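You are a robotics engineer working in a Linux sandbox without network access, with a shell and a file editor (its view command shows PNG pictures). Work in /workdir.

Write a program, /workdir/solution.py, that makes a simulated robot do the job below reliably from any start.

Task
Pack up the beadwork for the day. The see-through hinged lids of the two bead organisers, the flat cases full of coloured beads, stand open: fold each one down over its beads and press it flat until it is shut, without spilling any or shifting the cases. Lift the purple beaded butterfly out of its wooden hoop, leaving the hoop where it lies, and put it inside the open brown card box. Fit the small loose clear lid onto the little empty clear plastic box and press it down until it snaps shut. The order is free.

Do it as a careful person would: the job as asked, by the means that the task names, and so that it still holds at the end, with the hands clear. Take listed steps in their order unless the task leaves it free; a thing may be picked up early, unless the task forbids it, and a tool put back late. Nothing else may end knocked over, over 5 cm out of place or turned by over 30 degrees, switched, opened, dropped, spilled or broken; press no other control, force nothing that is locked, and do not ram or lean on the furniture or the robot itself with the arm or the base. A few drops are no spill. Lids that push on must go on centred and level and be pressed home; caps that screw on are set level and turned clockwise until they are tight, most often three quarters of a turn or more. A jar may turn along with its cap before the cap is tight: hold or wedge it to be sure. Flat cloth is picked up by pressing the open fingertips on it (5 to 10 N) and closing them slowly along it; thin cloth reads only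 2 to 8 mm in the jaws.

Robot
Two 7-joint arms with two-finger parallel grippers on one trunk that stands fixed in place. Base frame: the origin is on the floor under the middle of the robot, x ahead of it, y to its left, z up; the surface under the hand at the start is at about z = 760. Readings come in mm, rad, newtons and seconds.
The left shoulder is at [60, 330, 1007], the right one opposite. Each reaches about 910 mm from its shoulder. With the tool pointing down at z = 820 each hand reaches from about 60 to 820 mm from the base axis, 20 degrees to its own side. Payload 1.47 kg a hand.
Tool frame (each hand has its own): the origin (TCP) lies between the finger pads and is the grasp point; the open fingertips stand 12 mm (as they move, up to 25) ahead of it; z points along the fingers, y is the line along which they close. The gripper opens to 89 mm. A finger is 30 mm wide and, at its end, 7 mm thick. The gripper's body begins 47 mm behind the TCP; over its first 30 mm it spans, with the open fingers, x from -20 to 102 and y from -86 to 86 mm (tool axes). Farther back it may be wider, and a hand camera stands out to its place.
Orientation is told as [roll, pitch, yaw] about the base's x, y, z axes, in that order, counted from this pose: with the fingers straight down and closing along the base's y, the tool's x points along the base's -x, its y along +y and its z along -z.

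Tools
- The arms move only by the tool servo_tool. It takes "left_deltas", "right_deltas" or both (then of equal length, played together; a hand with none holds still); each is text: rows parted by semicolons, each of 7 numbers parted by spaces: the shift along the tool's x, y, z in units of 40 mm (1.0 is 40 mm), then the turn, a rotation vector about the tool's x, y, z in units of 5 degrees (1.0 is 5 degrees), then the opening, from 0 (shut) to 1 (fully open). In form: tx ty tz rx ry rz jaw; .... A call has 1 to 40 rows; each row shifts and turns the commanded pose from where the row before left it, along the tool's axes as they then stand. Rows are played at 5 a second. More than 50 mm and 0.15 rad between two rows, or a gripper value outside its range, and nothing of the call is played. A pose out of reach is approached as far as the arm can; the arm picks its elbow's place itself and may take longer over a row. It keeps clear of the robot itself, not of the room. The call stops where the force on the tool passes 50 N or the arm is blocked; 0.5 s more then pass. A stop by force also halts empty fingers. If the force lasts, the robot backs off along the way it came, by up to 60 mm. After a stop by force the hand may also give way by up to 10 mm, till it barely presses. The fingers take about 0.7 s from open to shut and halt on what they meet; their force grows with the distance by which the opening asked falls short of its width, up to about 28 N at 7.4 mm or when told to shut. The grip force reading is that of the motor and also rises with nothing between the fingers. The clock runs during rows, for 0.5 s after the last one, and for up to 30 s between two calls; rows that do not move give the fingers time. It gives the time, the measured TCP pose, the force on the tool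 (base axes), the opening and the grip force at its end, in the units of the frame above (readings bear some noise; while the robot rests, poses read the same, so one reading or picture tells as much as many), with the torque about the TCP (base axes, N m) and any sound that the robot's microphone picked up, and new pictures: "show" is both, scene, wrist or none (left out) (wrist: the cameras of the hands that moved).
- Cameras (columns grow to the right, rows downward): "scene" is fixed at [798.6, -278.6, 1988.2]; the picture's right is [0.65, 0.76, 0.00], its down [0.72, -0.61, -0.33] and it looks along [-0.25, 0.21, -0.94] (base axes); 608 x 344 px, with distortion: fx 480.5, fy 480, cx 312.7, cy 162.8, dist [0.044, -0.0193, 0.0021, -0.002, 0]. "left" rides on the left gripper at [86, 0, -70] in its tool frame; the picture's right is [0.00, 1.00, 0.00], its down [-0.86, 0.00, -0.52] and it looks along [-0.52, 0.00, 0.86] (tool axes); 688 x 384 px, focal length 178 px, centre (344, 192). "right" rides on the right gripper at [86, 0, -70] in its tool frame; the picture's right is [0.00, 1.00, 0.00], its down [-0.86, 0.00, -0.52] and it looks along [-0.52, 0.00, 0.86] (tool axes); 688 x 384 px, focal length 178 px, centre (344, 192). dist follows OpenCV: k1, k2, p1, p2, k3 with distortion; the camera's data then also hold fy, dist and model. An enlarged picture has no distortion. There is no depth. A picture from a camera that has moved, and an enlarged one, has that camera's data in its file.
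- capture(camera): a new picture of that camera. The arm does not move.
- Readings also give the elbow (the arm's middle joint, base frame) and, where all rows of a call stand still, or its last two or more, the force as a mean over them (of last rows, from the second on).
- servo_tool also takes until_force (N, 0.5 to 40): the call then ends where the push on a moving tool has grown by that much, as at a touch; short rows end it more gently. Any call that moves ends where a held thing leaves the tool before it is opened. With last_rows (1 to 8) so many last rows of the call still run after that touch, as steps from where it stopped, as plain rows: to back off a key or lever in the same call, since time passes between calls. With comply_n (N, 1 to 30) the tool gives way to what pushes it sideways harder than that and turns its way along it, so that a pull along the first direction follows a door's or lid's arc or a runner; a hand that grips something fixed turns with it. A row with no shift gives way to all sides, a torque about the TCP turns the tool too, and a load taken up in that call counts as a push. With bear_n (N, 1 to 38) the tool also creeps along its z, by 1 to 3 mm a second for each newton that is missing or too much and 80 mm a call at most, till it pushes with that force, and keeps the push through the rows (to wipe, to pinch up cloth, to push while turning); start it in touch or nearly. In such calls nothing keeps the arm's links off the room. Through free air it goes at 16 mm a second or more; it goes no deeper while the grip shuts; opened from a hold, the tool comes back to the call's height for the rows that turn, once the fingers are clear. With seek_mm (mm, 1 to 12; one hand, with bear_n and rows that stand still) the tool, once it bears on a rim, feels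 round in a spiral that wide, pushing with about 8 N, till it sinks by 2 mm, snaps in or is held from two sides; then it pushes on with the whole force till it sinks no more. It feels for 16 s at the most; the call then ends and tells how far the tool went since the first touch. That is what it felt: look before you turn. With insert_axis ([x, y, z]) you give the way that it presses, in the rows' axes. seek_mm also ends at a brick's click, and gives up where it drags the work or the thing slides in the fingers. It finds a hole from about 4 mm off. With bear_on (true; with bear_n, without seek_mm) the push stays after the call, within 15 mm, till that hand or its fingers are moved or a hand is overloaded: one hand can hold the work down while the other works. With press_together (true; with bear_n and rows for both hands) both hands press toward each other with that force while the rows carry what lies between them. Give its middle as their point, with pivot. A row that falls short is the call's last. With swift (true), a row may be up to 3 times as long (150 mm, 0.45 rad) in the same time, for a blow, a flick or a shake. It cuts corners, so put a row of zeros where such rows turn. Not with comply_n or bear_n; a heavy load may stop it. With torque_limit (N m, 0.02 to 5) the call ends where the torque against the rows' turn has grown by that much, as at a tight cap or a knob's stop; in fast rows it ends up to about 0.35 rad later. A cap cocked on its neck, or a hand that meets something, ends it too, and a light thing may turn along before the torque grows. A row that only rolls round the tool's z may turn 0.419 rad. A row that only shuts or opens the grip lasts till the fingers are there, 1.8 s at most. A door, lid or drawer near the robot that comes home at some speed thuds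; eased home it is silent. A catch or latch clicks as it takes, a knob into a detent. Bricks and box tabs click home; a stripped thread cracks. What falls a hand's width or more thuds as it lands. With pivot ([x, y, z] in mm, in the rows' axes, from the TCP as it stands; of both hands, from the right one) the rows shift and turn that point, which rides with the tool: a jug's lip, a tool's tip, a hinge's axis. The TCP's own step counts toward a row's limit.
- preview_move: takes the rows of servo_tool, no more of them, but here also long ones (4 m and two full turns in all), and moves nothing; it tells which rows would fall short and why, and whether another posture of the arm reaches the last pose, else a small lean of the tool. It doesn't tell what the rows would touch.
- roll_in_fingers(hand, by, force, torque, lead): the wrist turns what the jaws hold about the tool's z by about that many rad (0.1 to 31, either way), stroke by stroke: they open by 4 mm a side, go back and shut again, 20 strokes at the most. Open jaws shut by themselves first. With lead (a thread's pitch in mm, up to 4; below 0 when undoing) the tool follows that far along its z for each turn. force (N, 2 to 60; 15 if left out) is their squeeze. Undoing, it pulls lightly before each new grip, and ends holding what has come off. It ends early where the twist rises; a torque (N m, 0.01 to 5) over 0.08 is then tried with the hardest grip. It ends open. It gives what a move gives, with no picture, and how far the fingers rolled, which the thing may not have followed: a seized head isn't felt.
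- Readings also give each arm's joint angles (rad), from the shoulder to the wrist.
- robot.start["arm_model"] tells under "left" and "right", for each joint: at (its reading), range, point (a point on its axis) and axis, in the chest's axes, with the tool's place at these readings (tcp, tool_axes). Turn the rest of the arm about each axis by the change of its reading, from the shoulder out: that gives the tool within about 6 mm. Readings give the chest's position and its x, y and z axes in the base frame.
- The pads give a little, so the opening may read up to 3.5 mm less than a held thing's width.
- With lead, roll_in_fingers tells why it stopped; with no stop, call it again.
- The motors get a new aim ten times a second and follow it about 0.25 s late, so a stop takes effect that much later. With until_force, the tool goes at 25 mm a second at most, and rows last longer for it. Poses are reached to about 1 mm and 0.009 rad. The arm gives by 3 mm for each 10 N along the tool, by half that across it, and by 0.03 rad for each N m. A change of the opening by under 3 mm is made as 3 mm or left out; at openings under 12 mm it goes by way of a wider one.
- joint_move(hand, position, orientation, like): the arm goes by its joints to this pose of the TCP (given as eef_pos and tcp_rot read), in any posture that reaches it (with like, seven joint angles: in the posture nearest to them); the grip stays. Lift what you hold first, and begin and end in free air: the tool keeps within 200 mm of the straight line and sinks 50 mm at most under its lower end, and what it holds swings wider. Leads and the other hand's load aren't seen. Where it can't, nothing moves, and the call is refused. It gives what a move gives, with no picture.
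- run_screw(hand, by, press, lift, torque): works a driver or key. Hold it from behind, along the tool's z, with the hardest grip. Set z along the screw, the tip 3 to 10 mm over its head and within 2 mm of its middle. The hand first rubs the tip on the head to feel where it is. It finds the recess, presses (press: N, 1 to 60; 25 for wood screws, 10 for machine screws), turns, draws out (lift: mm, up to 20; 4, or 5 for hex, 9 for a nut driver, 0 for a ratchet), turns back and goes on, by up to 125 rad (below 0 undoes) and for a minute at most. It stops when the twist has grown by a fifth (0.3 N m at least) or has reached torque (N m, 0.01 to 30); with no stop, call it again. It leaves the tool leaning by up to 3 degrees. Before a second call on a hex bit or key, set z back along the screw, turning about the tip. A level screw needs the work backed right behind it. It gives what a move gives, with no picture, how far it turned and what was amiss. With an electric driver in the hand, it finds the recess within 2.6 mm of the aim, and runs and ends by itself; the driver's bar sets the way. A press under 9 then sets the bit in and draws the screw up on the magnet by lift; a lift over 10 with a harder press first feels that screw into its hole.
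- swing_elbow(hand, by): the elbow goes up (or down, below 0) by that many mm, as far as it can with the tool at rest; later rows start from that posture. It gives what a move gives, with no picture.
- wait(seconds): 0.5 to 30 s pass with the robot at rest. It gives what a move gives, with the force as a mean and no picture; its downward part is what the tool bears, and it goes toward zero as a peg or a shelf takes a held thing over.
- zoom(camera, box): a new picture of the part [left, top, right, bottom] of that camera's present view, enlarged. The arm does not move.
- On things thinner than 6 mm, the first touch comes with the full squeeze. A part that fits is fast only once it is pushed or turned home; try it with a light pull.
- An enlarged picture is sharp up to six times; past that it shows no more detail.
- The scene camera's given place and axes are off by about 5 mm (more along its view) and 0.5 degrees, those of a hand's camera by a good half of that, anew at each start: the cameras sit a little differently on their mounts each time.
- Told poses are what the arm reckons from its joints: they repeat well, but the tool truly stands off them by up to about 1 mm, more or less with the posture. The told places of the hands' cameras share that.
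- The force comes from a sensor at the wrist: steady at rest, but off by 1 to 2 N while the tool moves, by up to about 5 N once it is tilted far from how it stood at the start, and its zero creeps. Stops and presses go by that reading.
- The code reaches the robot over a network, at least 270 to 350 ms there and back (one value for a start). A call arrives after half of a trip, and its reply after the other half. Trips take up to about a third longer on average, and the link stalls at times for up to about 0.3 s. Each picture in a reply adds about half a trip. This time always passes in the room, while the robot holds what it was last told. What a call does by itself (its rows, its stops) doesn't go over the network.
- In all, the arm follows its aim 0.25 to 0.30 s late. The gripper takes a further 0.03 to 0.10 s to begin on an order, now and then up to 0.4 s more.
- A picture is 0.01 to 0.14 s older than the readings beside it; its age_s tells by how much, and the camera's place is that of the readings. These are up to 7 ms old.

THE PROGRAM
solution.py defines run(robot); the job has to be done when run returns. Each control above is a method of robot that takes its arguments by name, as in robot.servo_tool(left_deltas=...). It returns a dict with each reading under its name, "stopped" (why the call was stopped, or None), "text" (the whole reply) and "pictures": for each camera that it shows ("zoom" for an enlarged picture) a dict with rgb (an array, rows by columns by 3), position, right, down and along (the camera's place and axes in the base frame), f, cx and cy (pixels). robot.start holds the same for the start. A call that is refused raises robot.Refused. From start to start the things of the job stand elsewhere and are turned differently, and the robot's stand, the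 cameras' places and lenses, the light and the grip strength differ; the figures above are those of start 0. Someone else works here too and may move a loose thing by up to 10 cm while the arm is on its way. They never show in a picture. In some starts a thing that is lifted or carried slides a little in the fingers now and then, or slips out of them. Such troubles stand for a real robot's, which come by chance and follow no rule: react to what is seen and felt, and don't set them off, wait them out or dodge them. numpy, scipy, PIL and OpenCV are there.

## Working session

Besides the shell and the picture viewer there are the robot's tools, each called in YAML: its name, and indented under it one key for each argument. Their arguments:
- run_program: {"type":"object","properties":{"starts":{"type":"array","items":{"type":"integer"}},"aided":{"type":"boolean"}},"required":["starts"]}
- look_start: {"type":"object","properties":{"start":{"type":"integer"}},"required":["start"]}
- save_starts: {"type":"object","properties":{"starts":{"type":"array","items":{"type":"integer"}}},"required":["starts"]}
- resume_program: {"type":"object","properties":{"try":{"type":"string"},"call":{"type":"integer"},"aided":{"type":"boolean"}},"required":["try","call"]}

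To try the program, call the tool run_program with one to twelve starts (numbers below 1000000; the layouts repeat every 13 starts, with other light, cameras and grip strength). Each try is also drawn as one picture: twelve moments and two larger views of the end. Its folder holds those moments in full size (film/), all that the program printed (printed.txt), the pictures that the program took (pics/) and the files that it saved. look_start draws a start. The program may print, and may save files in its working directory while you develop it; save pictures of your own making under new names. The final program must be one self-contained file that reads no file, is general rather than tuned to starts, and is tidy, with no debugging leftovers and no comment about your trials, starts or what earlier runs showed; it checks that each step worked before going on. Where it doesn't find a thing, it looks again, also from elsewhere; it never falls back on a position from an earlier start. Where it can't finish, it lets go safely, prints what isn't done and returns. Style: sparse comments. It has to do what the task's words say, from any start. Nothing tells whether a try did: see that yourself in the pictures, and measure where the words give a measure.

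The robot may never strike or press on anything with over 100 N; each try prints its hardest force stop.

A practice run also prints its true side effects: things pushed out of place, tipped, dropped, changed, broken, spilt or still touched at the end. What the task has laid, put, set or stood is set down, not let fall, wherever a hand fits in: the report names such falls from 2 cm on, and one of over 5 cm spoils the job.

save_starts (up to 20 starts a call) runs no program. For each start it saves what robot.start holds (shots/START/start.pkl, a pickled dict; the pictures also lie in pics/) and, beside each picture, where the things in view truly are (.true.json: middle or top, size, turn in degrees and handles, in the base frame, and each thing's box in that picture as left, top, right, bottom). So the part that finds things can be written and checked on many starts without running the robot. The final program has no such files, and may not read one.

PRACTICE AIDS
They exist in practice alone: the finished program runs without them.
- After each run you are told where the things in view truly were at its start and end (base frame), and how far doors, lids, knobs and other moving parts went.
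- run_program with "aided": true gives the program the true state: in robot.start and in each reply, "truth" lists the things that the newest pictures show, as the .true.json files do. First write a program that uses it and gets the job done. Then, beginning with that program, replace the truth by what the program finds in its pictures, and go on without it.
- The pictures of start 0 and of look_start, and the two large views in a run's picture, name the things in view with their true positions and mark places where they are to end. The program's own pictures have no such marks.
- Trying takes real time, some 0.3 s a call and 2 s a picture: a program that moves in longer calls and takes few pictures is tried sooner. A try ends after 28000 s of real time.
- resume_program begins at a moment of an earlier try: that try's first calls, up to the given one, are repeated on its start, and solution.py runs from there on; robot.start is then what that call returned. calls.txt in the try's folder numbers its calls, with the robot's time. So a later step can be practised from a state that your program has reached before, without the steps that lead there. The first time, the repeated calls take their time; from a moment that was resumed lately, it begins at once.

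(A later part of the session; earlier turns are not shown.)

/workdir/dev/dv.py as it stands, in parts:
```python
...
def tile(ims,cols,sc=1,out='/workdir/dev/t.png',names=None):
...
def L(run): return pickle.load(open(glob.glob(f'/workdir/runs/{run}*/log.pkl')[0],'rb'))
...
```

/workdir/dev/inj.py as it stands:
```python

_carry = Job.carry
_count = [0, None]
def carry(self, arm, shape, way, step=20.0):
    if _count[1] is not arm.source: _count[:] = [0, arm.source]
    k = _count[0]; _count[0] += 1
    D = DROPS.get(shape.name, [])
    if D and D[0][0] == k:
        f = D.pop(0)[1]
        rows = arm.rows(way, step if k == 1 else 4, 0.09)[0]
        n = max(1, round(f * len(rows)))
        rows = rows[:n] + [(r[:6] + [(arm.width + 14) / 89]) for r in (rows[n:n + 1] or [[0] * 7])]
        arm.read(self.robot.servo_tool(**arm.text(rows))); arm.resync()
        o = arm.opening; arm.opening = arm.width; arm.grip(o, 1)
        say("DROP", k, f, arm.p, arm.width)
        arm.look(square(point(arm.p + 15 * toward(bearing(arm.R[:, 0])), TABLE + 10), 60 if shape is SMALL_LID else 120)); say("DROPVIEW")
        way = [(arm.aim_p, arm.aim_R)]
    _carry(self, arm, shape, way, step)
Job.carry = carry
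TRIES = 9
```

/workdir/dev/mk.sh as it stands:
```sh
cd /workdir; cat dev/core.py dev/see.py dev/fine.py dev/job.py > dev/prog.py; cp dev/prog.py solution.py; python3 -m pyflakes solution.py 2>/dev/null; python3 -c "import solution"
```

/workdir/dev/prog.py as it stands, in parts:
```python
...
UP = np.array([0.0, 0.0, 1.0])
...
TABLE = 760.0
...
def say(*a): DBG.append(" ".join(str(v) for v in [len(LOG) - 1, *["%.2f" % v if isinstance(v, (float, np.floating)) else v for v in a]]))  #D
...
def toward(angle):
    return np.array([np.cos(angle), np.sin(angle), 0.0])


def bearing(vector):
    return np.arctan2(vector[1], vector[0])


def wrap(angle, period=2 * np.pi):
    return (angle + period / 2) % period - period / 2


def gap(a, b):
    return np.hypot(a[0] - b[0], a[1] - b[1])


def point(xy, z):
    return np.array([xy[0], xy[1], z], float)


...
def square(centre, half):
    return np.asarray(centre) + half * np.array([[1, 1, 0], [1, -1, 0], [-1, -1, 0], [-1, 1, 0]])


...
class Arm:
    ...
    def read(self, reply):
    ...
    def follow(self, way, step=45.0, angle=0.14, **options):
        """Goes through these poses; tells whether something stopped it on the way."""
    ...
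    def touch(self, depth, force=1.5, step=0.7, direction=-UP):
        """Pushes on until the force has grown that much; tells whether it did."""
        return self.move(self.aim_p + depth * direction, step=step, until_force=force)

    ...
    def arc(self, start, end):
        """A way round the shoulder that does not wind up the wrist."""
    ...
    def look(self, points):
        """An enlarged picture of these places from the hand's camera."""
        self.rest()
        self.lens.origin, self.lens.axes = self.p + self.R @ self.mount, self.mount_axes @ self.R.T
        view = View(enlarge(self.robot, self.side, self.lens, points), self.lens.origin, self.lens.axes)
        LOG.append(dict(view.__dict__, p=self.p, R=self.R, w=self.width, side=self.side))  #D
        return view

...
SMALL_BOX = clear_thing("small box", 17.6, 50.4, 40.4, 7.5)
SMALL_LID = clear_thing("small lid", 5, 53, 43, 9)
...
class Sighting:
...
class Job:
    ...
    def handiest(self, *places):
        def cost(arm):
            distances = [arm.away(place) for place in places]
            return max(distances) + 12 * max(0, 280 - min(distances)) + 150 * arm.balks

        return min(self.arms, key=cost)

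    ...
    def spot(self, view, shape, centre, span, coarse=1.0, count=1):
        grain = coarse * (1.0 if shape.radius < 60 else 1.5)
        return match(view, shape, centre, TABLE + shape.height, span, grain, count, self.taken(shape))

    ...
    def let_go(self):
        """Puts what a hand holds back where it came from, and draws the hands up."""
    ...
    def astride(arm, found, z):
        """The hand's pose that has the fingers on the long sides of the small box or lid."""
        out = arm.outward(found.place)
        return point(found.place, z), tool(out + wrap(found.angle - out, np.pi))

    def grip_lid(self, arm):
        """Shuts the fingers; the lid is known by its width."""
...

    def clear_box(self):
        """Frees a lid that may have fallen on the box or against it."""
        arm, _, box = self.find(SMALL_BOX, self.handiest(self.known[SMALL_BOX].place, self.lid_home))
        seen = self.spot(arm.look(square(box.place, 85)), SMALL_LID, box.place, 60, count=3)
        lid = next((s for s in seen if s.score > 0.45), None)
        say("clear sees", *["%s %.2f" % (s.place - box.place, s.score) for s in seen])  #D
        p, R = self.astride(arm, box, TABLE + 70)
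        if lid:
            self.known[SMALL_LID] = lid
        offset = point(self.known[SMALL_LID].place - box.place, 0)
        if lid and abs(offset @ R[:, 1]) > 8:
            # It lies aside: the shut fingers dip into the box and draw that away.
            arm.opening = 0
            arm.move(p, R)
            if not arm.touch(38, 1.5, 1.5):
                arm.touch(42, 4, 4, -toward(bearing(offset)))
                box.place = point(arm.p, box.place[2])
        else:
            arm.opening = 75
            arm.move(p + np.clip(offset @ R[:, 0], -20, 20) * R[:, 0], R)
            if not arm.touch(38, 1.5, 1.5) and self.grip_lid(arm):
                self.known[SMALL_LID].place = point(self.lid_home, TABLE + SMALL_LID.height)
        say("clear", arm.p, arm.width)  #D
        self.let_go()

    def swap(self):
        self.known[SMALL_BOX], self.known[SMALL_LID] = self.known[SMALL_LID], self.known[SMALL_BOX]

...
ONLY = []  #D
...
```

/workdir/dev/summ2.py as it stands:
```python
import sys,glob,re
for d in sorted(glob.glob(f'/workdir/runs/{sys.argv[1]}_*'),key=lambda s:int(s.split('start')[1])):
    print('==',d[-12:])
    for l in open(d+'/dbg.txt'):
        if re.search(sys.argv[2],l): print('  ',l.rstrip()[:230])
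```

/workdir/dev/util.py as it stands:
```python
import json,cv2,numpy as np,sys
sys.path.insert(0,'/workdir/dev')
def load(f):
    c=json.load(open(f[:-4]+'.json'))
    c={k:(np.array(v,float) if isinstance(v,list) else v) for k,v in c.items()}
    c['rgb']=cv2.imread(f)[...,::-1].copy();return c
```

run_program:
  starts: [110,111,112]

```text
start 110: the program ran to its end; ended at 1227 s after 752 calls; force stops 0; side effects: none; picture: runs/034_start110/film.png
truly, at the start (base frame, mm): cut bead organiser lid middle [659.0, -113.0, 831.0], turned to 91.0 degrees (shut 0.0, open 180.0); seed bead organiser lid middle [626.0, 189.0, 846.0], turned to 91.0 degrees (shut 0.0, open 180.0); beaded felt butterfly middle [778.0, 15.0, 777.0], turned -90.0 degrees; brown gift box top [344.0, 301.0, 761.0], turned 30.0 degrees; small findings box middle [343.0, 26.0, 769.0], turned 66.0 degrees; small findings box lid middle [430.0, -160.0, 763.0], turned -90.0 degrees; tailor's chalk middle [562.0, -294.0, 763.0], turned -55.0 degrees; brown gift box middle [344.0, 301.0, 777.0], turned 30.0 degrees; cut bead organiser middle [698.0, -72.0, 775.0], turned 137.0 degrees
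truly, at the end (base frame, mm): cut bead organiser lid middle [659.0, -113.0, 831.0], turned to 91.0 degrees (shut 0.0, open 180.0); seed bead organiser lid middle [626.0, 189.0, 846.0], turned to 91.0 degrees (shut 0.0, open 180.0); beaded felt butterfly middle [778.0, 15.0, 777.0], turned -90.0 degrees; brown gift box top [344.0, 301.0, 761.0], turned 30.0 degrees; small findings box middle [352.0, 60.0, 769.0], turned 65.0 degrees; spray bottle middle [385.0, -747.0, 870.0], turned 0.0 degrees; order card middle [245.0, -625.0, 760.0], turned -93.0 degrees; brown gift box lid middle [370.0, -630.0, 767.0], turned -90.0 degrees; rubber stamp middle [255.0, -740.0, 799.0], turned -10.0 degrees; lilac floss skein middle [306.0, 774.0, 768.0], turned -101.0 degrees; coral floss skein middle [495.0, 512.0, 767.0], turned -92.0 degrees; ink pad middle [249.0, -832.0, 766.0], turned -90.0 degrees; ink pad lid middle [323.0, -832.0, 762.0], turned to 180.0 degrees (shut 0.0, open 180.0); teal floss skein middle [519.0, 510.0, 767.0], turned -89.0 degrees
truly, parts that move: cut bead organiser lid turns from 0 (shut) to 180 (open) degrees: 91 at the start, 91 to 91 on the way, 91 at the end; seed bead organiser lid turns from 0 (shut) to 180 (open) degrees: 91 at the start, 91 to 91 on the way, 91 at the end; ink pad lid turns from 0 (shut) to 180 (open) degrees: 180 at the start, 180 to 180 on the way, 180 at the end; light box power button slides from 0 (shut) to 2 (open) mm: -0 at the start, -0 to -0 on the way, -0 at the end; iron heat dial turns from 0 (shut) to 270 (open) degrees: 0 at the start, 0 to 0 on the way, 0 at the end; bead spinner power button slides from 0 (shut) to 2 (open) mm: -0 at the start, -0 to -0 on the way, -0 at the end; embroidery hoop thumbscrew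 turns from 0 (shut) to 1440 (open) degrees: -0 at the start, -0 to -0 on the way, -0 at the end
Trying to snap the small lid on: the small lid slipped out.
Trying to snap the small lid on: the small lid is not to be seen.
Trying to snap the small lid on: the small lid is not to be seen.
Trying to snap the small lid on: the small lid is not to be seen.
Trying to snap the small lid on: the small lid is not to be seen.
Trying to snap the small lid on: the small lid is not to be seen.
Trying to snap the small lid on: the small lid is not to be seen.
Trying to snap the small lid on: the small lid is not to be seen.
Trying to snap the small lid on: the small lid is not to be seen.
Not done: snap the small lid on

start 111: the program ran to its end; ended at 1399 s after 753 calls; force stops 0; side effects: none; picture: runs/034_start111/film.png
truly, at the start (base frame, mm): cut bead organiser lid middle [659.0, -63.0, 831.0], turned to 91.0 degrees (shut 0.0, open 180.0); seed bead organiser lid middle [626.0, 239.0, 846.0], turned to 91.0 degrees (shut 0.0, open 180.0); beaded felt butterfly middle [778.0, 65.0, 777.0], turned -90.0 degrees; brown gift box top [315.0, 328.0, 761.0], turned -166.0 degrees; small findings box middle [345.0, -226.0, 769.0], turned -172.0 degrees; spray bottle trigger middle [348.0, -697.0, 935.0], turned to -0.0 degrees (shut 0.0, open 20.0); spray bottle middle [385.0, -697.0, 870.0], turned 0.0 degrees; iron heat dial middle [665.0, -620.0, 844.0], turned to 0.0 degrees (shut 0.0, open 270.0); hand vacuum power button middle [694.0, -782.0, 912.0], slid to -0.0 (shut 0.0, open 2.0); brown gift box middle [315.0, 328.0, 777.0], turned -166.0 degrees; brown gift box lid middle [370.0, -580.0, 767.0], turned -90.0 degrees; iron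 middle [650.0, -620.0, 841.0], turned 0.0 degrees; hand vacuum middle [614.0, -782.0, 836.0], turned 0.0 degrees; rubber stamp middle [255.0, -690.0, 799.0], turned -10.0 degrees; silicone iron rest middle [650.0, -620.0, 762.0], turned -90.0 degrees; ink pad lid middle [323.0, -782.0, 762.0], turned to 180.0 degrees (shut 0.0, open 180.0)
truly, at the end (base frame, mm): cut bead organiser lid middle [659.0, -63.0, 831.0], turned to 91.0 degrees (shut 0.0, open 180.0); seed bead organiser lid middle [626.0, 239.0, 846.0], turned to 91.0 degrees (shut 0.0, open 180.0); beaded felt butterfly middle [778.0, 65.0, 777.0], turned -90.0 degrees; brown gift box top [315.0, 328.0, 761.0], turned -166.0 degrees; small findings box middle [419.0, -110.0, 769.0], turned -149.0 degrees; spray bottle trigger middle [348.0, -697.0, 935.0], turned to -0.0 degrees (shut 0.0, open 20.0); spray bottle middle [385.0, -697.0, 870.0], turned 0.0 degrees; rubber stamp middle [255.0, -690.0, 799.0], turned -10.0 degrees; order card middle [245.0, -575.0, 760.0], turned -93.0 degrees; brown gift box lid middle [370.0, -580.0, 767.0], turned -90.0 degrees; ink pad middle [249.0, -782.0, 766.0], turned -90.0 degrees; ink pad lid middle [323.0, -782.0, 762.0], turned to 180.0 degrees (shut 0.0, open 180.0); coral floss skein middle [495.0, 562.0, 767.0], turned -92.0 degrees; lilac floss skein middle [306.0, 824.0, 768.0], turned -101.0 degrees; brown gift box middle [315.0, 328.0, 777.0], turned -166.0 degrees; teal floss skein middle [519.0, 560.0, 767.0], turned -89.0 degrees
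truly, parts that move: cut bead organiser lid turns from 0 (shut) to 180 (open) degrees: 91 at the start, 91 to 91 on the way, 91 at the end; seed bead organiser lid turns from 0 (shut) to 180 (open) degrees: 91 at the start, 91 to 91 on the way, 91 at the end; spray bottle trigger turns from 0 (shut) to 20 (open) degrees: -0 at the start, -0 to -0 on the way, -0 at the end; iron heat dial turns from 0 (shut) to 270 (open) degrees: 0 at the start, 0 to 0 on the way, 0 at the end; hand vacuum power button slides from 0 (shut) to 2 (open) mm: -0 at the start, -0 to -0 on the way, -0 at the end; ink pad lid turns from 0 (shut) to 180 (open) degrees: 180 at the start, 180 to 180 on the way, 180 at the end; light box power button slides from 0 (shut) to 2 (open) mm: -0 at the start, -0 to -0 on the way, -0 at the end; kitchen scale tare button slides from 0 (shut) to 2 (open) mm: -0 at the start, -0 to -0 on the way, -0 at the end
Trying to snap the small lid on: the small lid slipped out.
Trying to snap the small lid on: the small lid slipped out.
Trying to snap the small lid on: the small lid slipped out.
Trying to snap the small lid on: the small lid is not to be seen.
Trying to snap the small lid on: the small lid is not to be seen.
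Trying to snap the small lid on: the small lid is not to be seen.
Trying to snap the small lid on: the small lid is not to be seen.
Trying to snap the small lid on: the small lid is not to be seen.
Trying to snap the small lid on: the small lid is not to be seen.
Not done: snap the small lid on

start 112: the program ran to its end; ended at 1007 s after 602 calls; force stops 0; side effects: none; picture: runs/034_start112/film.png
truly, at the start (base frame, mm): cut bead organiser lid middle [659.0, -63.0, 831.0], turned to 91.0 degrees (shut 0.0, open 180.0); seed bead organiser lid middle [626.0, 239.0, 846.0], turned to 91.0 degrees (shut 0.0, open 180.0); beaded felt butterfly middle [778.0, 65.0, 777.0], turned -90.0 degrees; brown gift box top [363.0, 282.0, 761.0], turned -126.0 degrees; small findings box middle [246.0, -23.0, 769.0], turned 45.0 degrees; spray bottle trigger middle [348.0, -697.0, 935.0], turned to -0.0 degrees (shut 0.0, open 20.0); spray bottle middle [385.0, -697.0, 870.0], turned 0.0 degrees; brown gift box lid middle [370.0, -580.0, 767.0], turned -90.0 degrees; brown gift box middle [363.0, 282.0, 777.0], turned -126.0 degrees; rubber stamp middle [255.0, -690.0, 799.0], turned -10.0 degrees; order card middle [245.0, -575.0, 760.0], turned -93.0 degrees; iron heat dial middle [665.0, -620.0, 844.0], turned to 0.0 degrees (shut 0.0, open 270.0); ink pad lid middle [323.0, -782.0, 762.0], turned to 180.0 degrees (shut 0.0, open 180.0); ink pad middle [249.0, -782.0, 766.0], turned -90.0 degrees; iron middle [650.0, -620.0, 841.0], turned 0.0 degrees; seed bead organiser middle [679.0, 190.0, 775.0], turned 47.0 degrees
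truly, at the end (base frame, mm): cut bead organiser lid middle [659.0, -63.0, 831.0], turned to 91.0 degrees (shut 0.0, open 180.0); seed bead organiser lid middle [626.0, 239.0, 846.0], turned to 91.0 degrees (shut 0.0, open 180.0); beaded felt butterfly middle [778.0, 65.0, 777.0], turned -90.0 degrees; brown gift box top [363.0, 282.0, 761.0], turned -126.0 degrees; small findings box middle [252.0, 42.0, 769.0], turned 47.0 degrees; spray bottle trigger middle [348.0, -697.0, 935.0], turned to -0.0 degrees (shut 0.0, open 20.0); spray bottle middle [385.0, -697.0, 870.0], turned 0.0 degrees; rubber stamp middle [255.0, -690.0, 799.0], turned -10.0 degrees; order card middle [245.0, -575.0, 760.0], turned -93.0 degrees; brown gift box lid middle [370.0, -580.0, 767.0], turned -90.0 degrees; ink pad middle [249.0, -782.0, 766.0], turned -90.0 degrees; ink pad lid middle [323.0, -782.0, 762.0], turned to 180.0 degrees (shut 0.0, open 180.0); coral floss skein middle [495.0, 562.0, 767.0], turned -92.0 degrees; lilac floss skein middle [306.0, 824.0, 768.0], turned -101.0 degrees; teal floss skein middle [519.0, 560.0, 767.0], turned -89.0 degrees
truly, parts that move: cut bead organiser lid turns from 0 (shut) to 180 (open) degrees: 91 at the start, 91 to 91 on the way, 91 at the end; seed bead organiser lid turns from 0 (shut) to 180 (open) degrees: 91 at the start, 91 to 91 on the way, 91 at the end; spray bottle trigger turns from 0 (shut) to 20 (open) degrees: -0 at the start, -0 to -0 on the way, -0 at the end; iron heat dial turns from 0 (shut) to 270 (open) degrees: 0 at the start, 0 to 0 on the way, 0 at the end; ink pad lid turns from 0 (shut) to 180 (open) degrees: 180 at the start, 180 to 180 on the way, 180 at the end; bead spinner power button slides from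 0 (shut) to 2 (open) mm: -0 at the start, -0 to -0 on the way, -0 at the end; embroidery hoop thumbscrew turns from 0 (shut) to 1440 (open) degrees: -0 at the start, -0 to -0 on the way, -0 at the end; spinner turntable turns from 0 (shut) to 360 (open) degrees: 0 at the start, 0 to 0 on the way, 0 at the end
Trying to snap the small lid on: the small lid slipped out.
Trying to snap the small lid on: the small lid slipped out.
Trying to snap the small lid on: the small lid slipped out.
Trying to snap the small lid on: the small lid slipped out.
Trying to snap the small lid on: the small lid is no longer where it was.
Trying to snap the small lid on: the small lid is not to be seen.
Trying to snap the small lid on: the small lid is not to be seen.
Trying to snap the small lid on: the small lid is not to be seen.
Trying to snap the small lid on: the small lid is not to be seen.
Not done: snap the small lid on
```

```bash
cd /workdir && python3 dev/summ2.py 034 'DROP|FAILED|clear|gripped' | head -70; ls runs/034_start110
```

```text
== 034_start110
   4 gripped 43.30 18.80 [ 431.  -160.1  784.4]
   6 DROP 2 0.15 [328.1  -3.5 824.4] 33.50
   7 DROPVIEW
   7 FAILED the small lid slipped out
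   9 clear sees [ -7.2 -45.6 -12.6] 0.74 [-16.2  58.5 -12.6] 0.16
   9 clear [350.8  67.8 791.1] 0.00
   37 FAILED the small lid is not to be seen
   65 FAILED the small lid is not to be seen
   93 FAILED the small lid is not to be seen
   121 FAILED the small lid is not to be seen
   149 FAILED the small lid is not to be seen
   177 FAILED the small lid is not to be seen
   205 FAILED the small lid is not to be seen
   234 FAILED the small lid is not to be seen
== 034_start111
   3 gripped 43.10 26.60 [ 429.8 -109.6  783.9]
   5 DROP 2 0.15 [ 312.1 -230.3  824.6] 34.40
   6 DROPVIEW
   6 FAILED the small lid slipped out
   8 clear sees [-37.8  -6.9 -12.6] 0.77
   8 gripped 43.10 23.80 [ 324.6 -229.3  791.5]
   8 clear [ 324.6 -229.3  791.5] 43.10
   11 gripped 43.10 27.40 [ 413.3 -118.2  784. ]
   13 DROP 2 0.08 [ 309.3 -230.7  826.1] 34.40
   14 DROPVIEW
   14 FAILED the small lid slipped out
   16 clear sees [-33.5  -5.5 -12.6] 0.91
   16 gripped 43.10 23.80 [ 325.3 -228.8  790.9]
   16 clear [ 325.3 -228.8  790.9] 43.10
   19 gripped 43.10 27.30 [ 418.2 -116.3  784. ]
   21 DROP 2 0.22 [ 316.3 -229.2  824.3] 34.40
   22 DROPVIEW
   22 FAILED the small lid slipped out
   24 clear sees [-28.9  -8.8 -12.6] 0.53
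   24 gripped 45.30 27.80 [ 324.9 -229.1  792.4]
   24 clear [ 324.9 -229.1  792.4] 45.30
   59 FAILED the small lid is not to be seen
   61 clear sees [ 52.5  19.  -12.6] 0.75 [ 52.7 -31.2 -12.6] 0.54
   61 clear [ 409.  -110.3  790.7] 0.00
   91 FAILED the small lid is not to be seen
   121 FAILED the small lid is not to be seen
   151 FAILED the small lid is not to be seen
   181 FAILED the small lid is not to be seen
   211 FAILED the small lid is not to be seen
== 034_start112
   3 gripped 43.20 22.40 [ 430.  -110.1  784. ]
   5 DROP 2 0.15 [222.2 -45.2 825.3] 33.60
   6 DROPVIEW
   6 FAILED the small lid slipped out
   8 clear sees [-22.5 -25.5 -12.6] 0.97 [-33.2 -51.5 -12.6] 0.28
   8 gripped 44.90 22.40 [231.8 -36.8 790.9]
   8 clear [231.8 -36.8 790.9] 44.90
   11 gripped 43.20 22.80 [ 419.3 -118.7  784.2]
   13 DROP 2 0.08 [218.7 -46.8 826.1] 33.60
   14 DROPVIEW
   14 FAILED the small lid slipped out
   16 clear sees [-34.4 -30.6 -12.6] 0.90 [-31.5  59.8 -12.6] 0.18
   16 gripped 43.60 19.90 [231.2 -36.1 791.1]
   16 clear [231.2 -36.1 791.1] 43.60
   19 gripped 43.20 22.00 [ 409.1 -121.8  784.2]
   21 DROP 2 0.22 [224.8 -41.2 823.2] 33.60
   22 DROPVIEW
   22 FAILED the small lid slipped out
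   24 clear sees [-25.5 -21.7 -12.6] 0.85
   24 gripped 44.90 21.50 [232.4 -37.2 791.9]
   24 clear [232.4 -37.2 791.9] 44.90
   27 gripped 43.20 22.20 [ 417.  -117.3  783.9]
   27 DROP 1 0.93 [216.7 -56.2 828.1] 33.60
   28 DROPVIEW
calls.txt
dbg.txt
film
film.png
joints.pkl
log.pkl
pics
printed.txt
solution.py
```

```bash
cd /workdir/dev && python3 - <<'EOF'
from dv import *
a=L('034_start110');b=L('034_start111');c=L('034_start112')
tile([a[i]['rgb'] for i in (7,9,10,11)]+[b[i]['rgb'] for i in (22,24,25,27)]+[c[i]['rgb'] for i in (28,30,31,32)],4,.7)
EOF
sed -n '/^28 DROPVIEW/,+25p' ../runs/034_start112/dbg.txt; sed -n '/^9 clear /,+14p' ../runs/034_start110/dbg.txt
```

```text
28 DROPVIEW
28 carry [216.7 -56.1 828.1] 33.60 0.00
28 FAILED the small lid slipped out
29 sight small box [247.4 -22.6 777.6] 46.22 1.29
29 genuine small box [247.3 -23.1 777.6   0.   -0.   47. ] 0.92 opacity 0.82
30 clear sees [ -4.  -38.5 -12.6] 0.67 [-25.9 -15.1 -12.6] 0.27
30 clear [250.9  18.2 791.1] 0.00
31 calibrate left 0.89 [ 0.7 -2.4  0.2]
32 sight small box [249.6  10.1 777.6] 47.10 1.30
32 genuine small box [249.3   9.9 777.6  -0.   -0.   47.1] 0.97 opacity 0.65
33 sight small lid [245.2 -34.2 765. ] -2.83 0.90
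33 genuine small lid [246.3 -32.3 765.   -0.    0.   -3.2] 0.62 opacity 0.20
34 sight small lid [243.3 -34.  765. ] 178.51 0.79
35 sight small lid [243.3 -34.2 765. ] 178.49 0.75
35 sight small lid [ 172.4 -140.   765. ] 106.63 0.50
35 sight small lid [173.4  68.1 765. ] 95.89 0.49
35 FAILED the small lid is no longer where it was
35 swing right [ 246.2  -33.1 1038.6] [ 0.1 -0.6  0.7  2.2  0.4  1.4  0.7] [ 249.3    9.9 1040. ]
35 swung [ 249.4    9.7 1039.6] [ 1.  -0.3  0.   2.1  0.   1.3 -0. ]
36 sight small box [249.5  10.9 777.6] 46.25 1.27
36 genuine small box [249.2   9.7 777.6   0.   -0.   46.9] 0.89 opacity 0.72
37 clear sees [ -4.4 -42.6 -12.6] 0.61 [-28.1 -13.4 -12.6] 0.31
37 clear [253.7  51.7 791.4] 0.00
38 sight small box [252.4  42.3 777.6] 47.05 1.34
38 genuine small box [252.2  42.2 777.6  -0.   -0.   47.4] 0.97 opacity 0.60
39 sight small lid [248.6  -0.5 765. ] -3.01 0.91
9 clear sees [ -7.2 -45.6 -12.6] 0.74 [-16.2  58.5 -12.6] 0.16
9 clear [350.8  67.8 791.1] 0.00
10 sight small box [352.1  59.6 777.6] 64.19 1.40
10 genuine small box [352.   59.7 777.6  -0.   -0.   64.8] 0.96 opacity 0.79
11 sight small lid [344.2  12.5 765. ] 71.31 0.99
11 genuine small lid [344.2  13.2 765.    0.   -0.   74.2] 0.58 opacity 0.22
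12 sight small lid [344.2  12.1 765. ] 71.37 0.94
12 genuine small lid [343.9  13.3 765.    0.   -0.   74.1] 0.29 opacity 0.22
12 candidates small lid [750.    4.4] 0.84 [803.5  47.1] 0.81 [ 920.6 -374.6] 0.73 [923.6 -48.3] 0.73
13 sight small lid [759.8  -2.3 765. ] 161.97 0.73
14 sight small lid [806.7  53.9 765. ] 87.66 0.81
14 sight small lid [760.1  -2.  765. ] 163.68 0.74
14 sight small lid [759.2  61.1 765. ] 120.36 0.68
15 sight small lid [803.5  48.  765. ] 29.75 0.80
16 sight small lid [745.3   6.4 765. ] 139.47 0.80
```

View /workdir/dev/t.png

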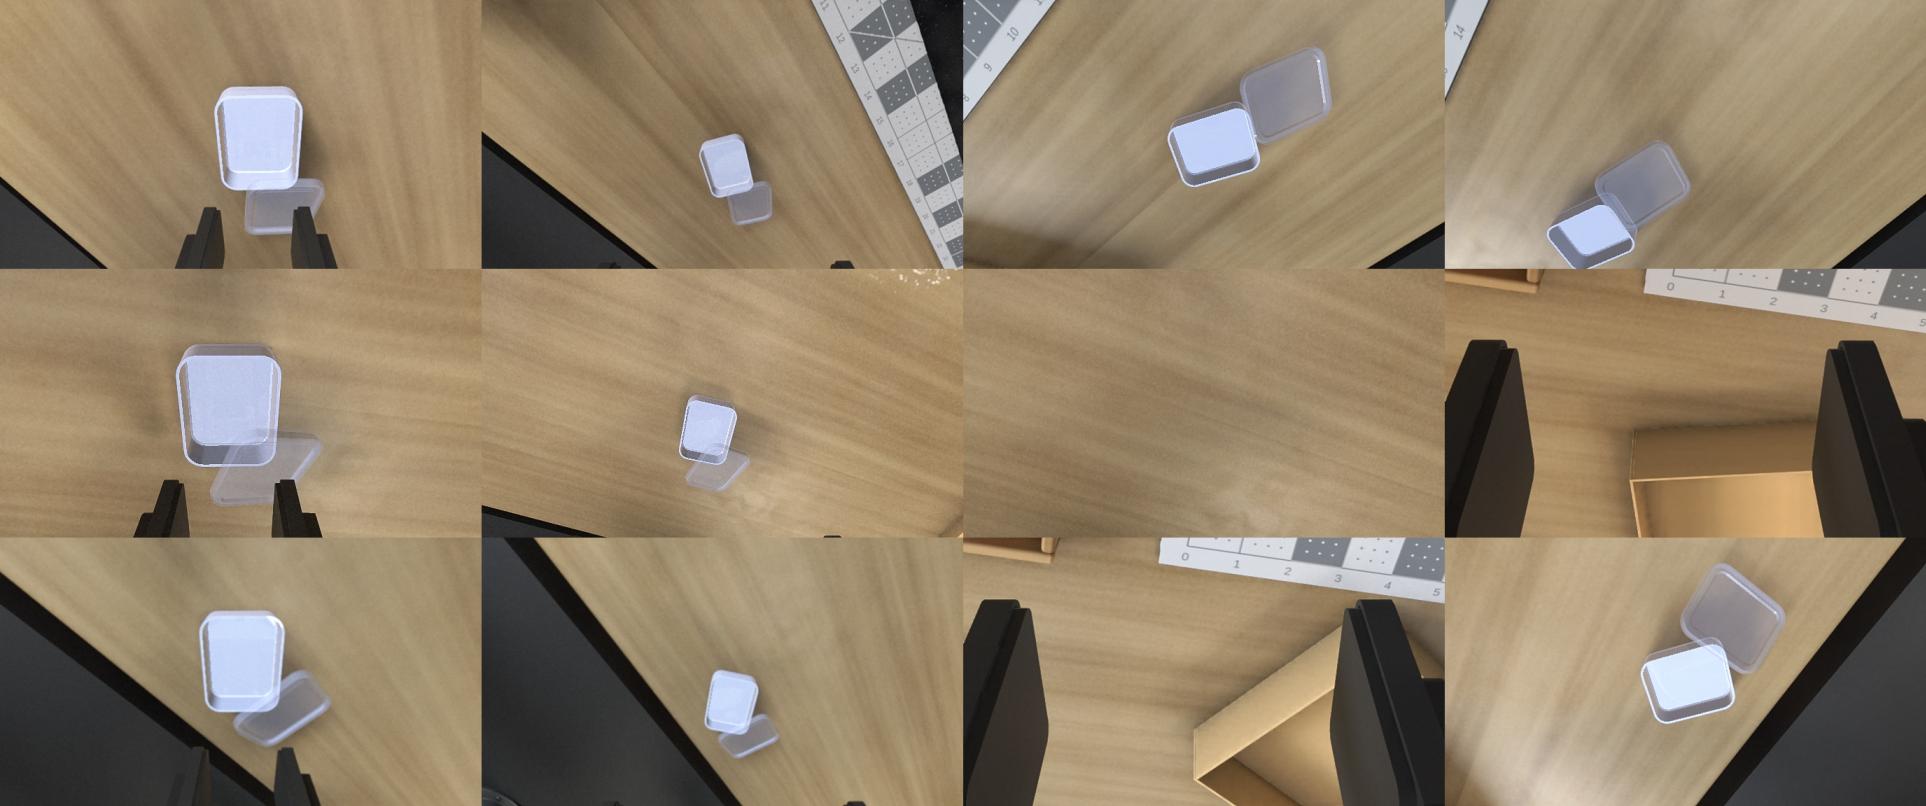

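```bash
cd /workdir && python3 - <<'EOF'
import re
s=open('dev/job.py').read()
old=s[s.index("    def clear_box(self):"):s.index("    def swap(self):")]
new='''    def clear_box(self):
        """Takes off a lid that may have fallen on the box or against it."""
        arm, _, box = self.find(SMALL_BOX, self.handiest(self.known[SMALL_BOX].place, self.lid_home))
        seen = self.spot(arm.look(square(box.place, 85)), SMALL_LID, box.place, 60, count=3)
        say("clear sees", *["%s %.2f %.2f" % (s.place - box.place, np.degrees(s.angle), s.score) for s in seen])  #D
        if seen and seen[0].score > 0.45:
            # It leans on the box: the fingers take its lower end.
            lid = self.known[SMALL_LID] = seen[0]
            away = bearing(lid.place - box.place)
            axis = away + wrap(lid.angle - away, np.pi / 2)
            beyond = np.clip(52 - gap(lid.place, box.place), 0, 20)
            p, R = self.astride(arm, Sighting(lid.place + beyond * toward(axis), axis, 0), TABLE + 26.5)
        else:
            p, R = self.astride(arm, box, TABLE + 32)
            p += np.clip((self.known[SMALL_LID].place - p) @ R[:, 0], -20, 20) * R[:, 0]
        arm.opening = 75
        arm.follow(arm.arc((arm.aim_p, arm.aim_R), (p + 40 * UP, R)))
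        if not arm.touch(40, 1.5, 1.5) and self.grip_lid(arm):
            self.known[SMALL_LID].place = point(self.lid_home, TABLE + SMALL_LID.height)
        say("clear", arm.p, arm.width)  #D
        self.let_go()

'''
s=s.replace(old,new)
open('dev/job.py','w').write(s)
EOF
sh dev/mk.sh
cat >> dev/inj.py <<'EOF'
_find = Job.find
_lost = [0]
def find(self, shape, arm=None):
    try:
        return _find(self, shape, arm)
    except Failed as e:
        if "not to be seen" in str(e):
            _lost[0] += 1
            if _lost[0] >= 2: raise SystemError("lost")
        raise
Job.find = find
EOF
cat dev/prog.py dev/inj.py > solution.py && cat >> solution.py <<'EOF'
ONLY[:]=['small lid']
DROPS={'small lid':[(2,0.15),(2,0.08),(2,0.22),(1,0.93),(2,0.15),(2,0.5),(1,0.8)]}
TRIES=12
EOF
python3 -c "import solution"
```

```text
(no output)
```

run_program:
  starts: [110,111,112]

```text
start 110: the program ran to its end; ended at 1740 s after 885 calls; force stops 0; side effects: none; picture: runs/035_start110/film.png
truly, at the start (base frame, mm): cut bead organiser lid middle [659.0, -113.0, 831.0], turned to 91.0 degrees (shut 0.0, open 180.0); seed bead organiser lid middle [626.0, 189.0, 846.0], turned to 91.0 degrees (shut 0.0, open 180.0); beaded felt butterfly middle [778.0, 15.0, 777.0], turned -90.0 degrees; brown gift box top [344.0, 301.0, 761.0], turned 30.0 degrees; small findings box middle [343.0, 26.0, 769.0], turned 66.0 degrees; small findings box lid middle [430.0, -160.0, 763.0], turned -90.0 degrees; tailor's chalk middle [562.0, -294.0, 763.0], turned -55.0 degrees; brown gift box middle [344.0, 301.0, 777.0], turned 30.0 degrees; cut bead organiser middle [698.0, -72.0, 775.0], turned 137.0 degrees
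truly, at the end (base frame, mm): cut bead organiser lid middle [659.0, -113.0, 831.0], turned to 91.0 degrees (shut 0.0, open 180.0); seed bead organiser lid middle [626.0, 189.0, 846.0], turned to 91.0 degrees (shut 0.0, open 180.0); beaded felt butterfly middle [778.0, 15.0, 777.0], turned -90.0 degrees; brown gift box top [344.0, 301.0, 761.0], turned 30.0 degrees; small findings box middle [328.0, 1.0, 769.0], turned 61.0 degrees; spray bottle middle [385.0, -747.0, 870.0], turned 0.0 degrees; order card middle [245.0, -625.0, 760.0], turned -93.0 degrees; brown gift box lid middle [370.0, -630.0, 767.0], turned -90.0 degrees; rubber stamp middle [255.0, -740.0, 799.0], turned -10.0 degrees; lilac floss skein middle [306.0, 774.0, 768.0], turned -101.0 degrees; coral floss skein middle [495.0, 512.0, 767.0], turned -92.0 degrees; ink pad middle [249.0, -832.0, 766.0], turned -90.0 degrees; teal floss skein middle [519.0, 510.0, 767.0], turned -89.0 degrees; ink pad lid middle [323.0, -832.0, 762.0], turned to 180.0 degrees (shut 0.0, open 180.0)
truly, parts that move: cut bead organiser lid turns from 0 (shut) to 180 (open) degrees: 91 at the start, 91 to 91 on the way, 91 at the end; seed bead organiser lid turns from 0 (shut) to 180 (open) degrees: 91 at the start, 91 to 91 on the way, 91 at the end; ink pad lid turns from 0 (shut) to 180 (open) degrees: 180 at the start, 180 to 180 on the way, 180 at the end; light box power button slides from 0 (shut) to 2 (open) mm: -0 at the start, -0 to -0 on the way, -0 at the end; iron heat dial turns from 0 (shut) to 270 (open) degrees: 0 at the start, 0 to 0 on the way, 0 at the end; bead spinner power button slides from 0 (shut) to 2 (open) mm: -0 at the start, -0 to -0 on the way, -0 at the end
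Trying to snap the small lid on: the small lid slipped out.
Trying to snap the small lid on: the small lid slipped out.
Trying to snap the small lid on: the small lid slipped out.
Trying to snap the small lid on: the small lid slipped out.
Trying to snap the small lid on: the small lid slipped out.
Trying to snap the small lid on: the small lid slipped out.
Trying to snap the small lid on: the small lid slipped out.
Trying to snap the small lid on: the small lid does not snap on.
Trying to snap the small lid on: the small lid slipped out.
Trying to snap the small lid on: the small lid does not snap on.
Trying to snap the small lid on: the small lid does not snap on.
Trying to snap the small lid on: the small lid does not snap on.
Not done: snap the small lid on

start 111: the program crashed; ended at 713 s after 393 calls; force stops 0; side effects: none; picture: runs/035_start111/film.png
truly, at the start (base frame, mm): cut bead organiser lid middle [659.0, -63.0, 831.0], turned to 91.0 degrees (shut 0.0, open 180.0); seed bead organiser lid middle [626.0, 239.0, 846.0], turned to 91.0 degrees (shut 0.0, open 180.0); beaded felt butterfly middle [778.0, 65.0, 777.0], turned -90.0 degrees; brown gift box top [315.0, 328.0, 761.0], turned -166.0 degrees; small findings box middle [345.0, -226.0, 769.0], turned -172.0 degrees; spray bottle trigger middle [348.0, -697.0, 935.0], turned to -0.0 degrees (shut 0.0, open 20.0); spray bottle middle [385.0, -697.0, 870.0], turned 0.0 degrees; iron heat dial middle [665.0, -620.0, 844.0], turned to 0.0 degrees (shut 0.0, open 270.0); hand vacuum power button middle [694.0, -782.0, 912.0], slid to -0.0 (shut 0.0, open 2.0); brown gift box middle [315.0, 328.0, 777.0], turned -166.0 degrees; brown gift box lid middle [370.0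, -580.0, 767.0], turned -90.0 degrees; iron middle [650.0, -620.0, 841.0], turned 0.0 degrees; hand vacuum middle [614.0, -782.0, 836.0], turned 0.0 degrees; rubber stamp middle [255.0, -690.0, 799.0], turned -10.0 degrees; silicone iron rest middle [650.0, -620.0, 762.0], turned -90.0 degrees; ink pad lid middle [323.0, -782.0, 762.0], turned to 180.0 degrees (shut 0.0, open 180.0)
truly, at the end (base frame, mm): cut bead organiser lid middle [659.0, -63.0, 831.0], turned to 91.0 degrees (shut 0.0, open 180.0); seed bead organiser lid middle [626.0, 239.0, 846.0], turned to 91.0 degrees (shut 0.0, open 180.0); beaded felt butterfly middle [778.0, 65.0, 777.0], turned -90.0 degrees; brown gift box top [315.0, 328.0, 761.0], turned -166.0 degrees; small findings box middle [348.0, -225.0, 769.0], turned -176.0 degrees; cut bead organiser middle [698.0, -22.0, 775.0], turned 137.0 degrees; black felt sheet middle [674.0, 102.0, 764.0], turned -90.0 degrees; grid mat middle [708.0, 100.0, 761.0], turned -90.0 degrees; embroidery hoop inner ring middle [771.0, 82.0, 769.0], turned -93.0 degrees; embroidery hoop outer ring middle [778.0, 81.0, 769.0], turned -93.0 degrees; seed bead organiser middle [679.0, 190.0, 775.0], turned 47.0 degrees; purple felt strip middle [862.0, -7.0, 764.0], its own corners [[777.0, 5.0, 765.0], [777.0, -21.0, 765.0], [947.0, -18.0, 764.0], [947.0, 8.0, 764.0]], 100% lying open; purple felt offcut middle [766.0, 175.0, 765.0], turned -90.0 degrees; blue floss bobbin middle [805.0, 168.0, 767.0], turned -30.0 degrees; tailor's chalk middle [562.0, -244.0, 763.0], turned -55.0 degrees; teaspoon middle [975.0, 40.0, 767.0], turned -87.0 degrees
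truly, parts that move: cut bead organiser lid turns from 0 (shut) to 180 (open) degrees: 91 at the start, 91 to 91 on the way, 91 at the end; seed bead organiser lid turns from 0 (shut) to 180 (open) degrees: 91 at the start, 91 to 91 on the way, 91 at the end; spray bottle trigger turns from 0 (shut) to 20 (open) degrees: -0 at the start, -0 to -0 on the way, -0 at the end; iron heat dial turns from 0 (shut) to 270 (open) degrees: 0 at the start, 0 to 0 on the way, 0 at the end; hand vacuum power button slides from 0 (shut) to 2 (open) mm: -0 at the start, -0 to -0 on the way, -0 at the end; ink pad lid turns from 0 (shut) to 180 (open) degrees: 180 at the start, 180 to 180 on the way, 180 at the end; bead spinner power button slides from 0 (shut) to 2 (open) mm: -0 at the start, -0 to -0 on the way, -0 at the end; spinner turntable turns from 0 (shut) to 360 (open) degrees: 0 at the start, 0 to 0 on the way, 0 at the end
Trying to snap the small lid on: the small lid slipped out.
Trying to snap the small lid on: the small lid slipped out.
Trying to snap the small lid on: the small lid slipped out.
Trying to snap the small lid on: the small lid slipped out.
Trying to snap the small lid on: the small lid is not to be seen.
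Traceback (most recent call last):
  File "solution.py", line 1138, in find
    return _find(self, shape, arm)
  File "solution.py", line 710, in find
    raise Failed("the %s is not to be seen" % shape.name)
<run_path>.Failed: the small lid is not to be seen

During handling of the above exception, another exception occurred:

Traceback (most recent call last):
  File "solution.py", line 1109, in run
    Job(robot).do()
    ~~~~~~~~~~~~~^^
  File "solution.py", line 1085, in do
    undone = [name for name, step in steps if not self.attempt(name, step)]
                                                  ~~~~~~~~~~~~^^^^^^^^^^^^
  File "solution.py", line 1095, in attempt
    step()
    ~~~~^^
  File "solution.py", line 1015, in cap_box
    arm, box, lid = self.find_box_and_lid()
                    ~~~~~~~~~~~~~~~~~~~~~^^
  File "solution.py", line 1005, in find_box_and_lid
    lid = self.find(SMALL_LID, arm)[2]
          ~~~~~~~~~^^^^^^^^^^^^^^^^
  File "solution.py", line 1142, in find
    if _lost[0] >= 2: raise SystemError("lost")
                      ^^^^^^^^^^^^^^^^^^^^^^^^^
SystemError: lost

start 112: the program ran to its end; ended at 733 s after 400 calls; force stops 0; side effects: none; picture: runs/035_start112/film.png
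truly, at the start (base frame, mm): cut bead organiser lid middle [659.0, -63.0, 831.0], turned to 91.0 degrees (shut 0.0, open 180.0); seed bead organiser lid middle [626.0, 239.0, 846.0], turned to 91.0 degrees (shut 0.0, open 180.0); beaded felt butterfly middle [778.0, 65.0, 777.0], turned -90.0 degrees; brown gift box top [363.0, 282.0, 761.0], turned -126.0 degrees; small findings box middle [246.0, -23.0, 769.0], turned 45.0 degrees; spray bottle trigger middle [348.0, -697.0, 935.0], turned to -0.0 degrees (shut 0.0, open 20.0); spray bottle middle [385.0, -697.0, 870.0], turned 0.0 degrees; brown gift box lid middle [370.0, -580.0, 767.0], turned -90.0 degrees; brown gift box middle [363.0, 282.0, 777.0], turned -126.0 degrees; rubber stamp middle [255.0, -690.0, 799.0], turned -10.0 degrees; order card middle [245.0, -575.0, 760.0], turned -93.0 degrees; iron heat dial middle [665.0, -620.0, 844.0], turned to 0.0 degrees (shut 0.0, open 270.0); ink pad lid middle [323.0, -782.0, 762.0], turned to 180.0 degrees (shut 0.0, open 180.0); ink pad middle [249.0, -782.0, 766.0], turned -90.0 degrees; iron middle [650.0, -620.0, 841.0], turned 0.0 degrees; seed bead organiser middle [679.0, 190.0, 775.0], turned 47.0 degrees
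truly, at the end (base frame, mm): cut bead organiser lid middle [659.0, -63.0, 831.0], turned to 91.0 degrees (shut 0.0, open 180.0); seed bead organiser lid middle [626.0, 239.0, 846.0], turned to 91.0 degrees (shut 0.0, open 180.0); beaded felt butterfly middle [778.0, 65.0, 777.0], turned -90.0 degrees; brown gift box top [363.0, 282.0, 761.0], turned -126.0 degrees; small findings box middle [243.0, -18.0, 769.0], turned 40.0 degrees; spray bottle trigger middle [348.0, -697.0, 935.0], turned to -0.0 degrees (shut 0.0, open 20.0); spray bottle middle [385.0, -697.0, 870.0], turned 0.0 degrees; rubber stamp middle [255.0, -690.0, 799.0], turned -10.0 degrees; order card middle [245.0, -575.0, 760.0], turned -93.0 degrees; brown gift box lid middle [370.0, -580.0, 767.0], turned -90.0 degrees; ink pad middle [249.0, -782.0, 766.0], turned -90.0 degrees; ink pad lid middle [323.0, -782.0, 762.0], turned to 180.0 degrees (shut 0.0, open 180.0); coral floss skein middle [495.0, 562.0, 767.0], turned -92.0 degrees; lilac floss skein middle [306.0, 824.0, 768.0], turned -101.0 degrees; teal floss skein middle [519.0, 560.0, 767.0], turned -89.0 degrees
truly, parts that move: cut bead organiser lid turns from 0 (shut) to 180 (open) degrees: 91 at the start, 91 to 91 on the way, 91 at the end; seed bead organiser lid turns from 0 (shut) to 180 (open) degrees: 91 at the start, 91 to 91 on the way, 91 at the end; spray bottle trigger turns from 0 (shut) to 20 (open) degrees: -0 at the start, -0 to -0 on the way, -0 at the end; iron heat dial turns from 0 (shut) to 270 (open) degrees: 0 at the start, 0 to 0 on the way, 0 at the end; ink pad lid turns from 0 (shut) to 180 (open) degrees: 180 at the start, 180 to 180 on the way, 180 at the end; bead spinner power button slides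 from 0 (shut) to 2 (open) mm: -0 at the start, -0 to -0 on the way, -0 at the end
Trying to snap the small lid on: the small lid slipped out.
Trying to snap the small lid on: the small lid slipped out.
Trying to snap the small lid on: the small lid slipped out.
Trying to snap the small lid on: the fingers missed the small lid.
Trying to snap the small lid on: the small lid slipped out.
Trying to snap the small lid on: the small lid slipped out.
Trying to snap the small lid on: the small lid slipped out.
Trying to snap the small lid on: the small lid slipped out.
Trying to snap the small lid on: the small lid is no longer where it was.
Trying to snap the small lid on: the small lid is no longer where it was.
Trying to snap the small lid on: the small lid is no longer where it was.
Trying to snap the small lid on: the small lid is no longer where it was.
Not done: snap the small lid on
```

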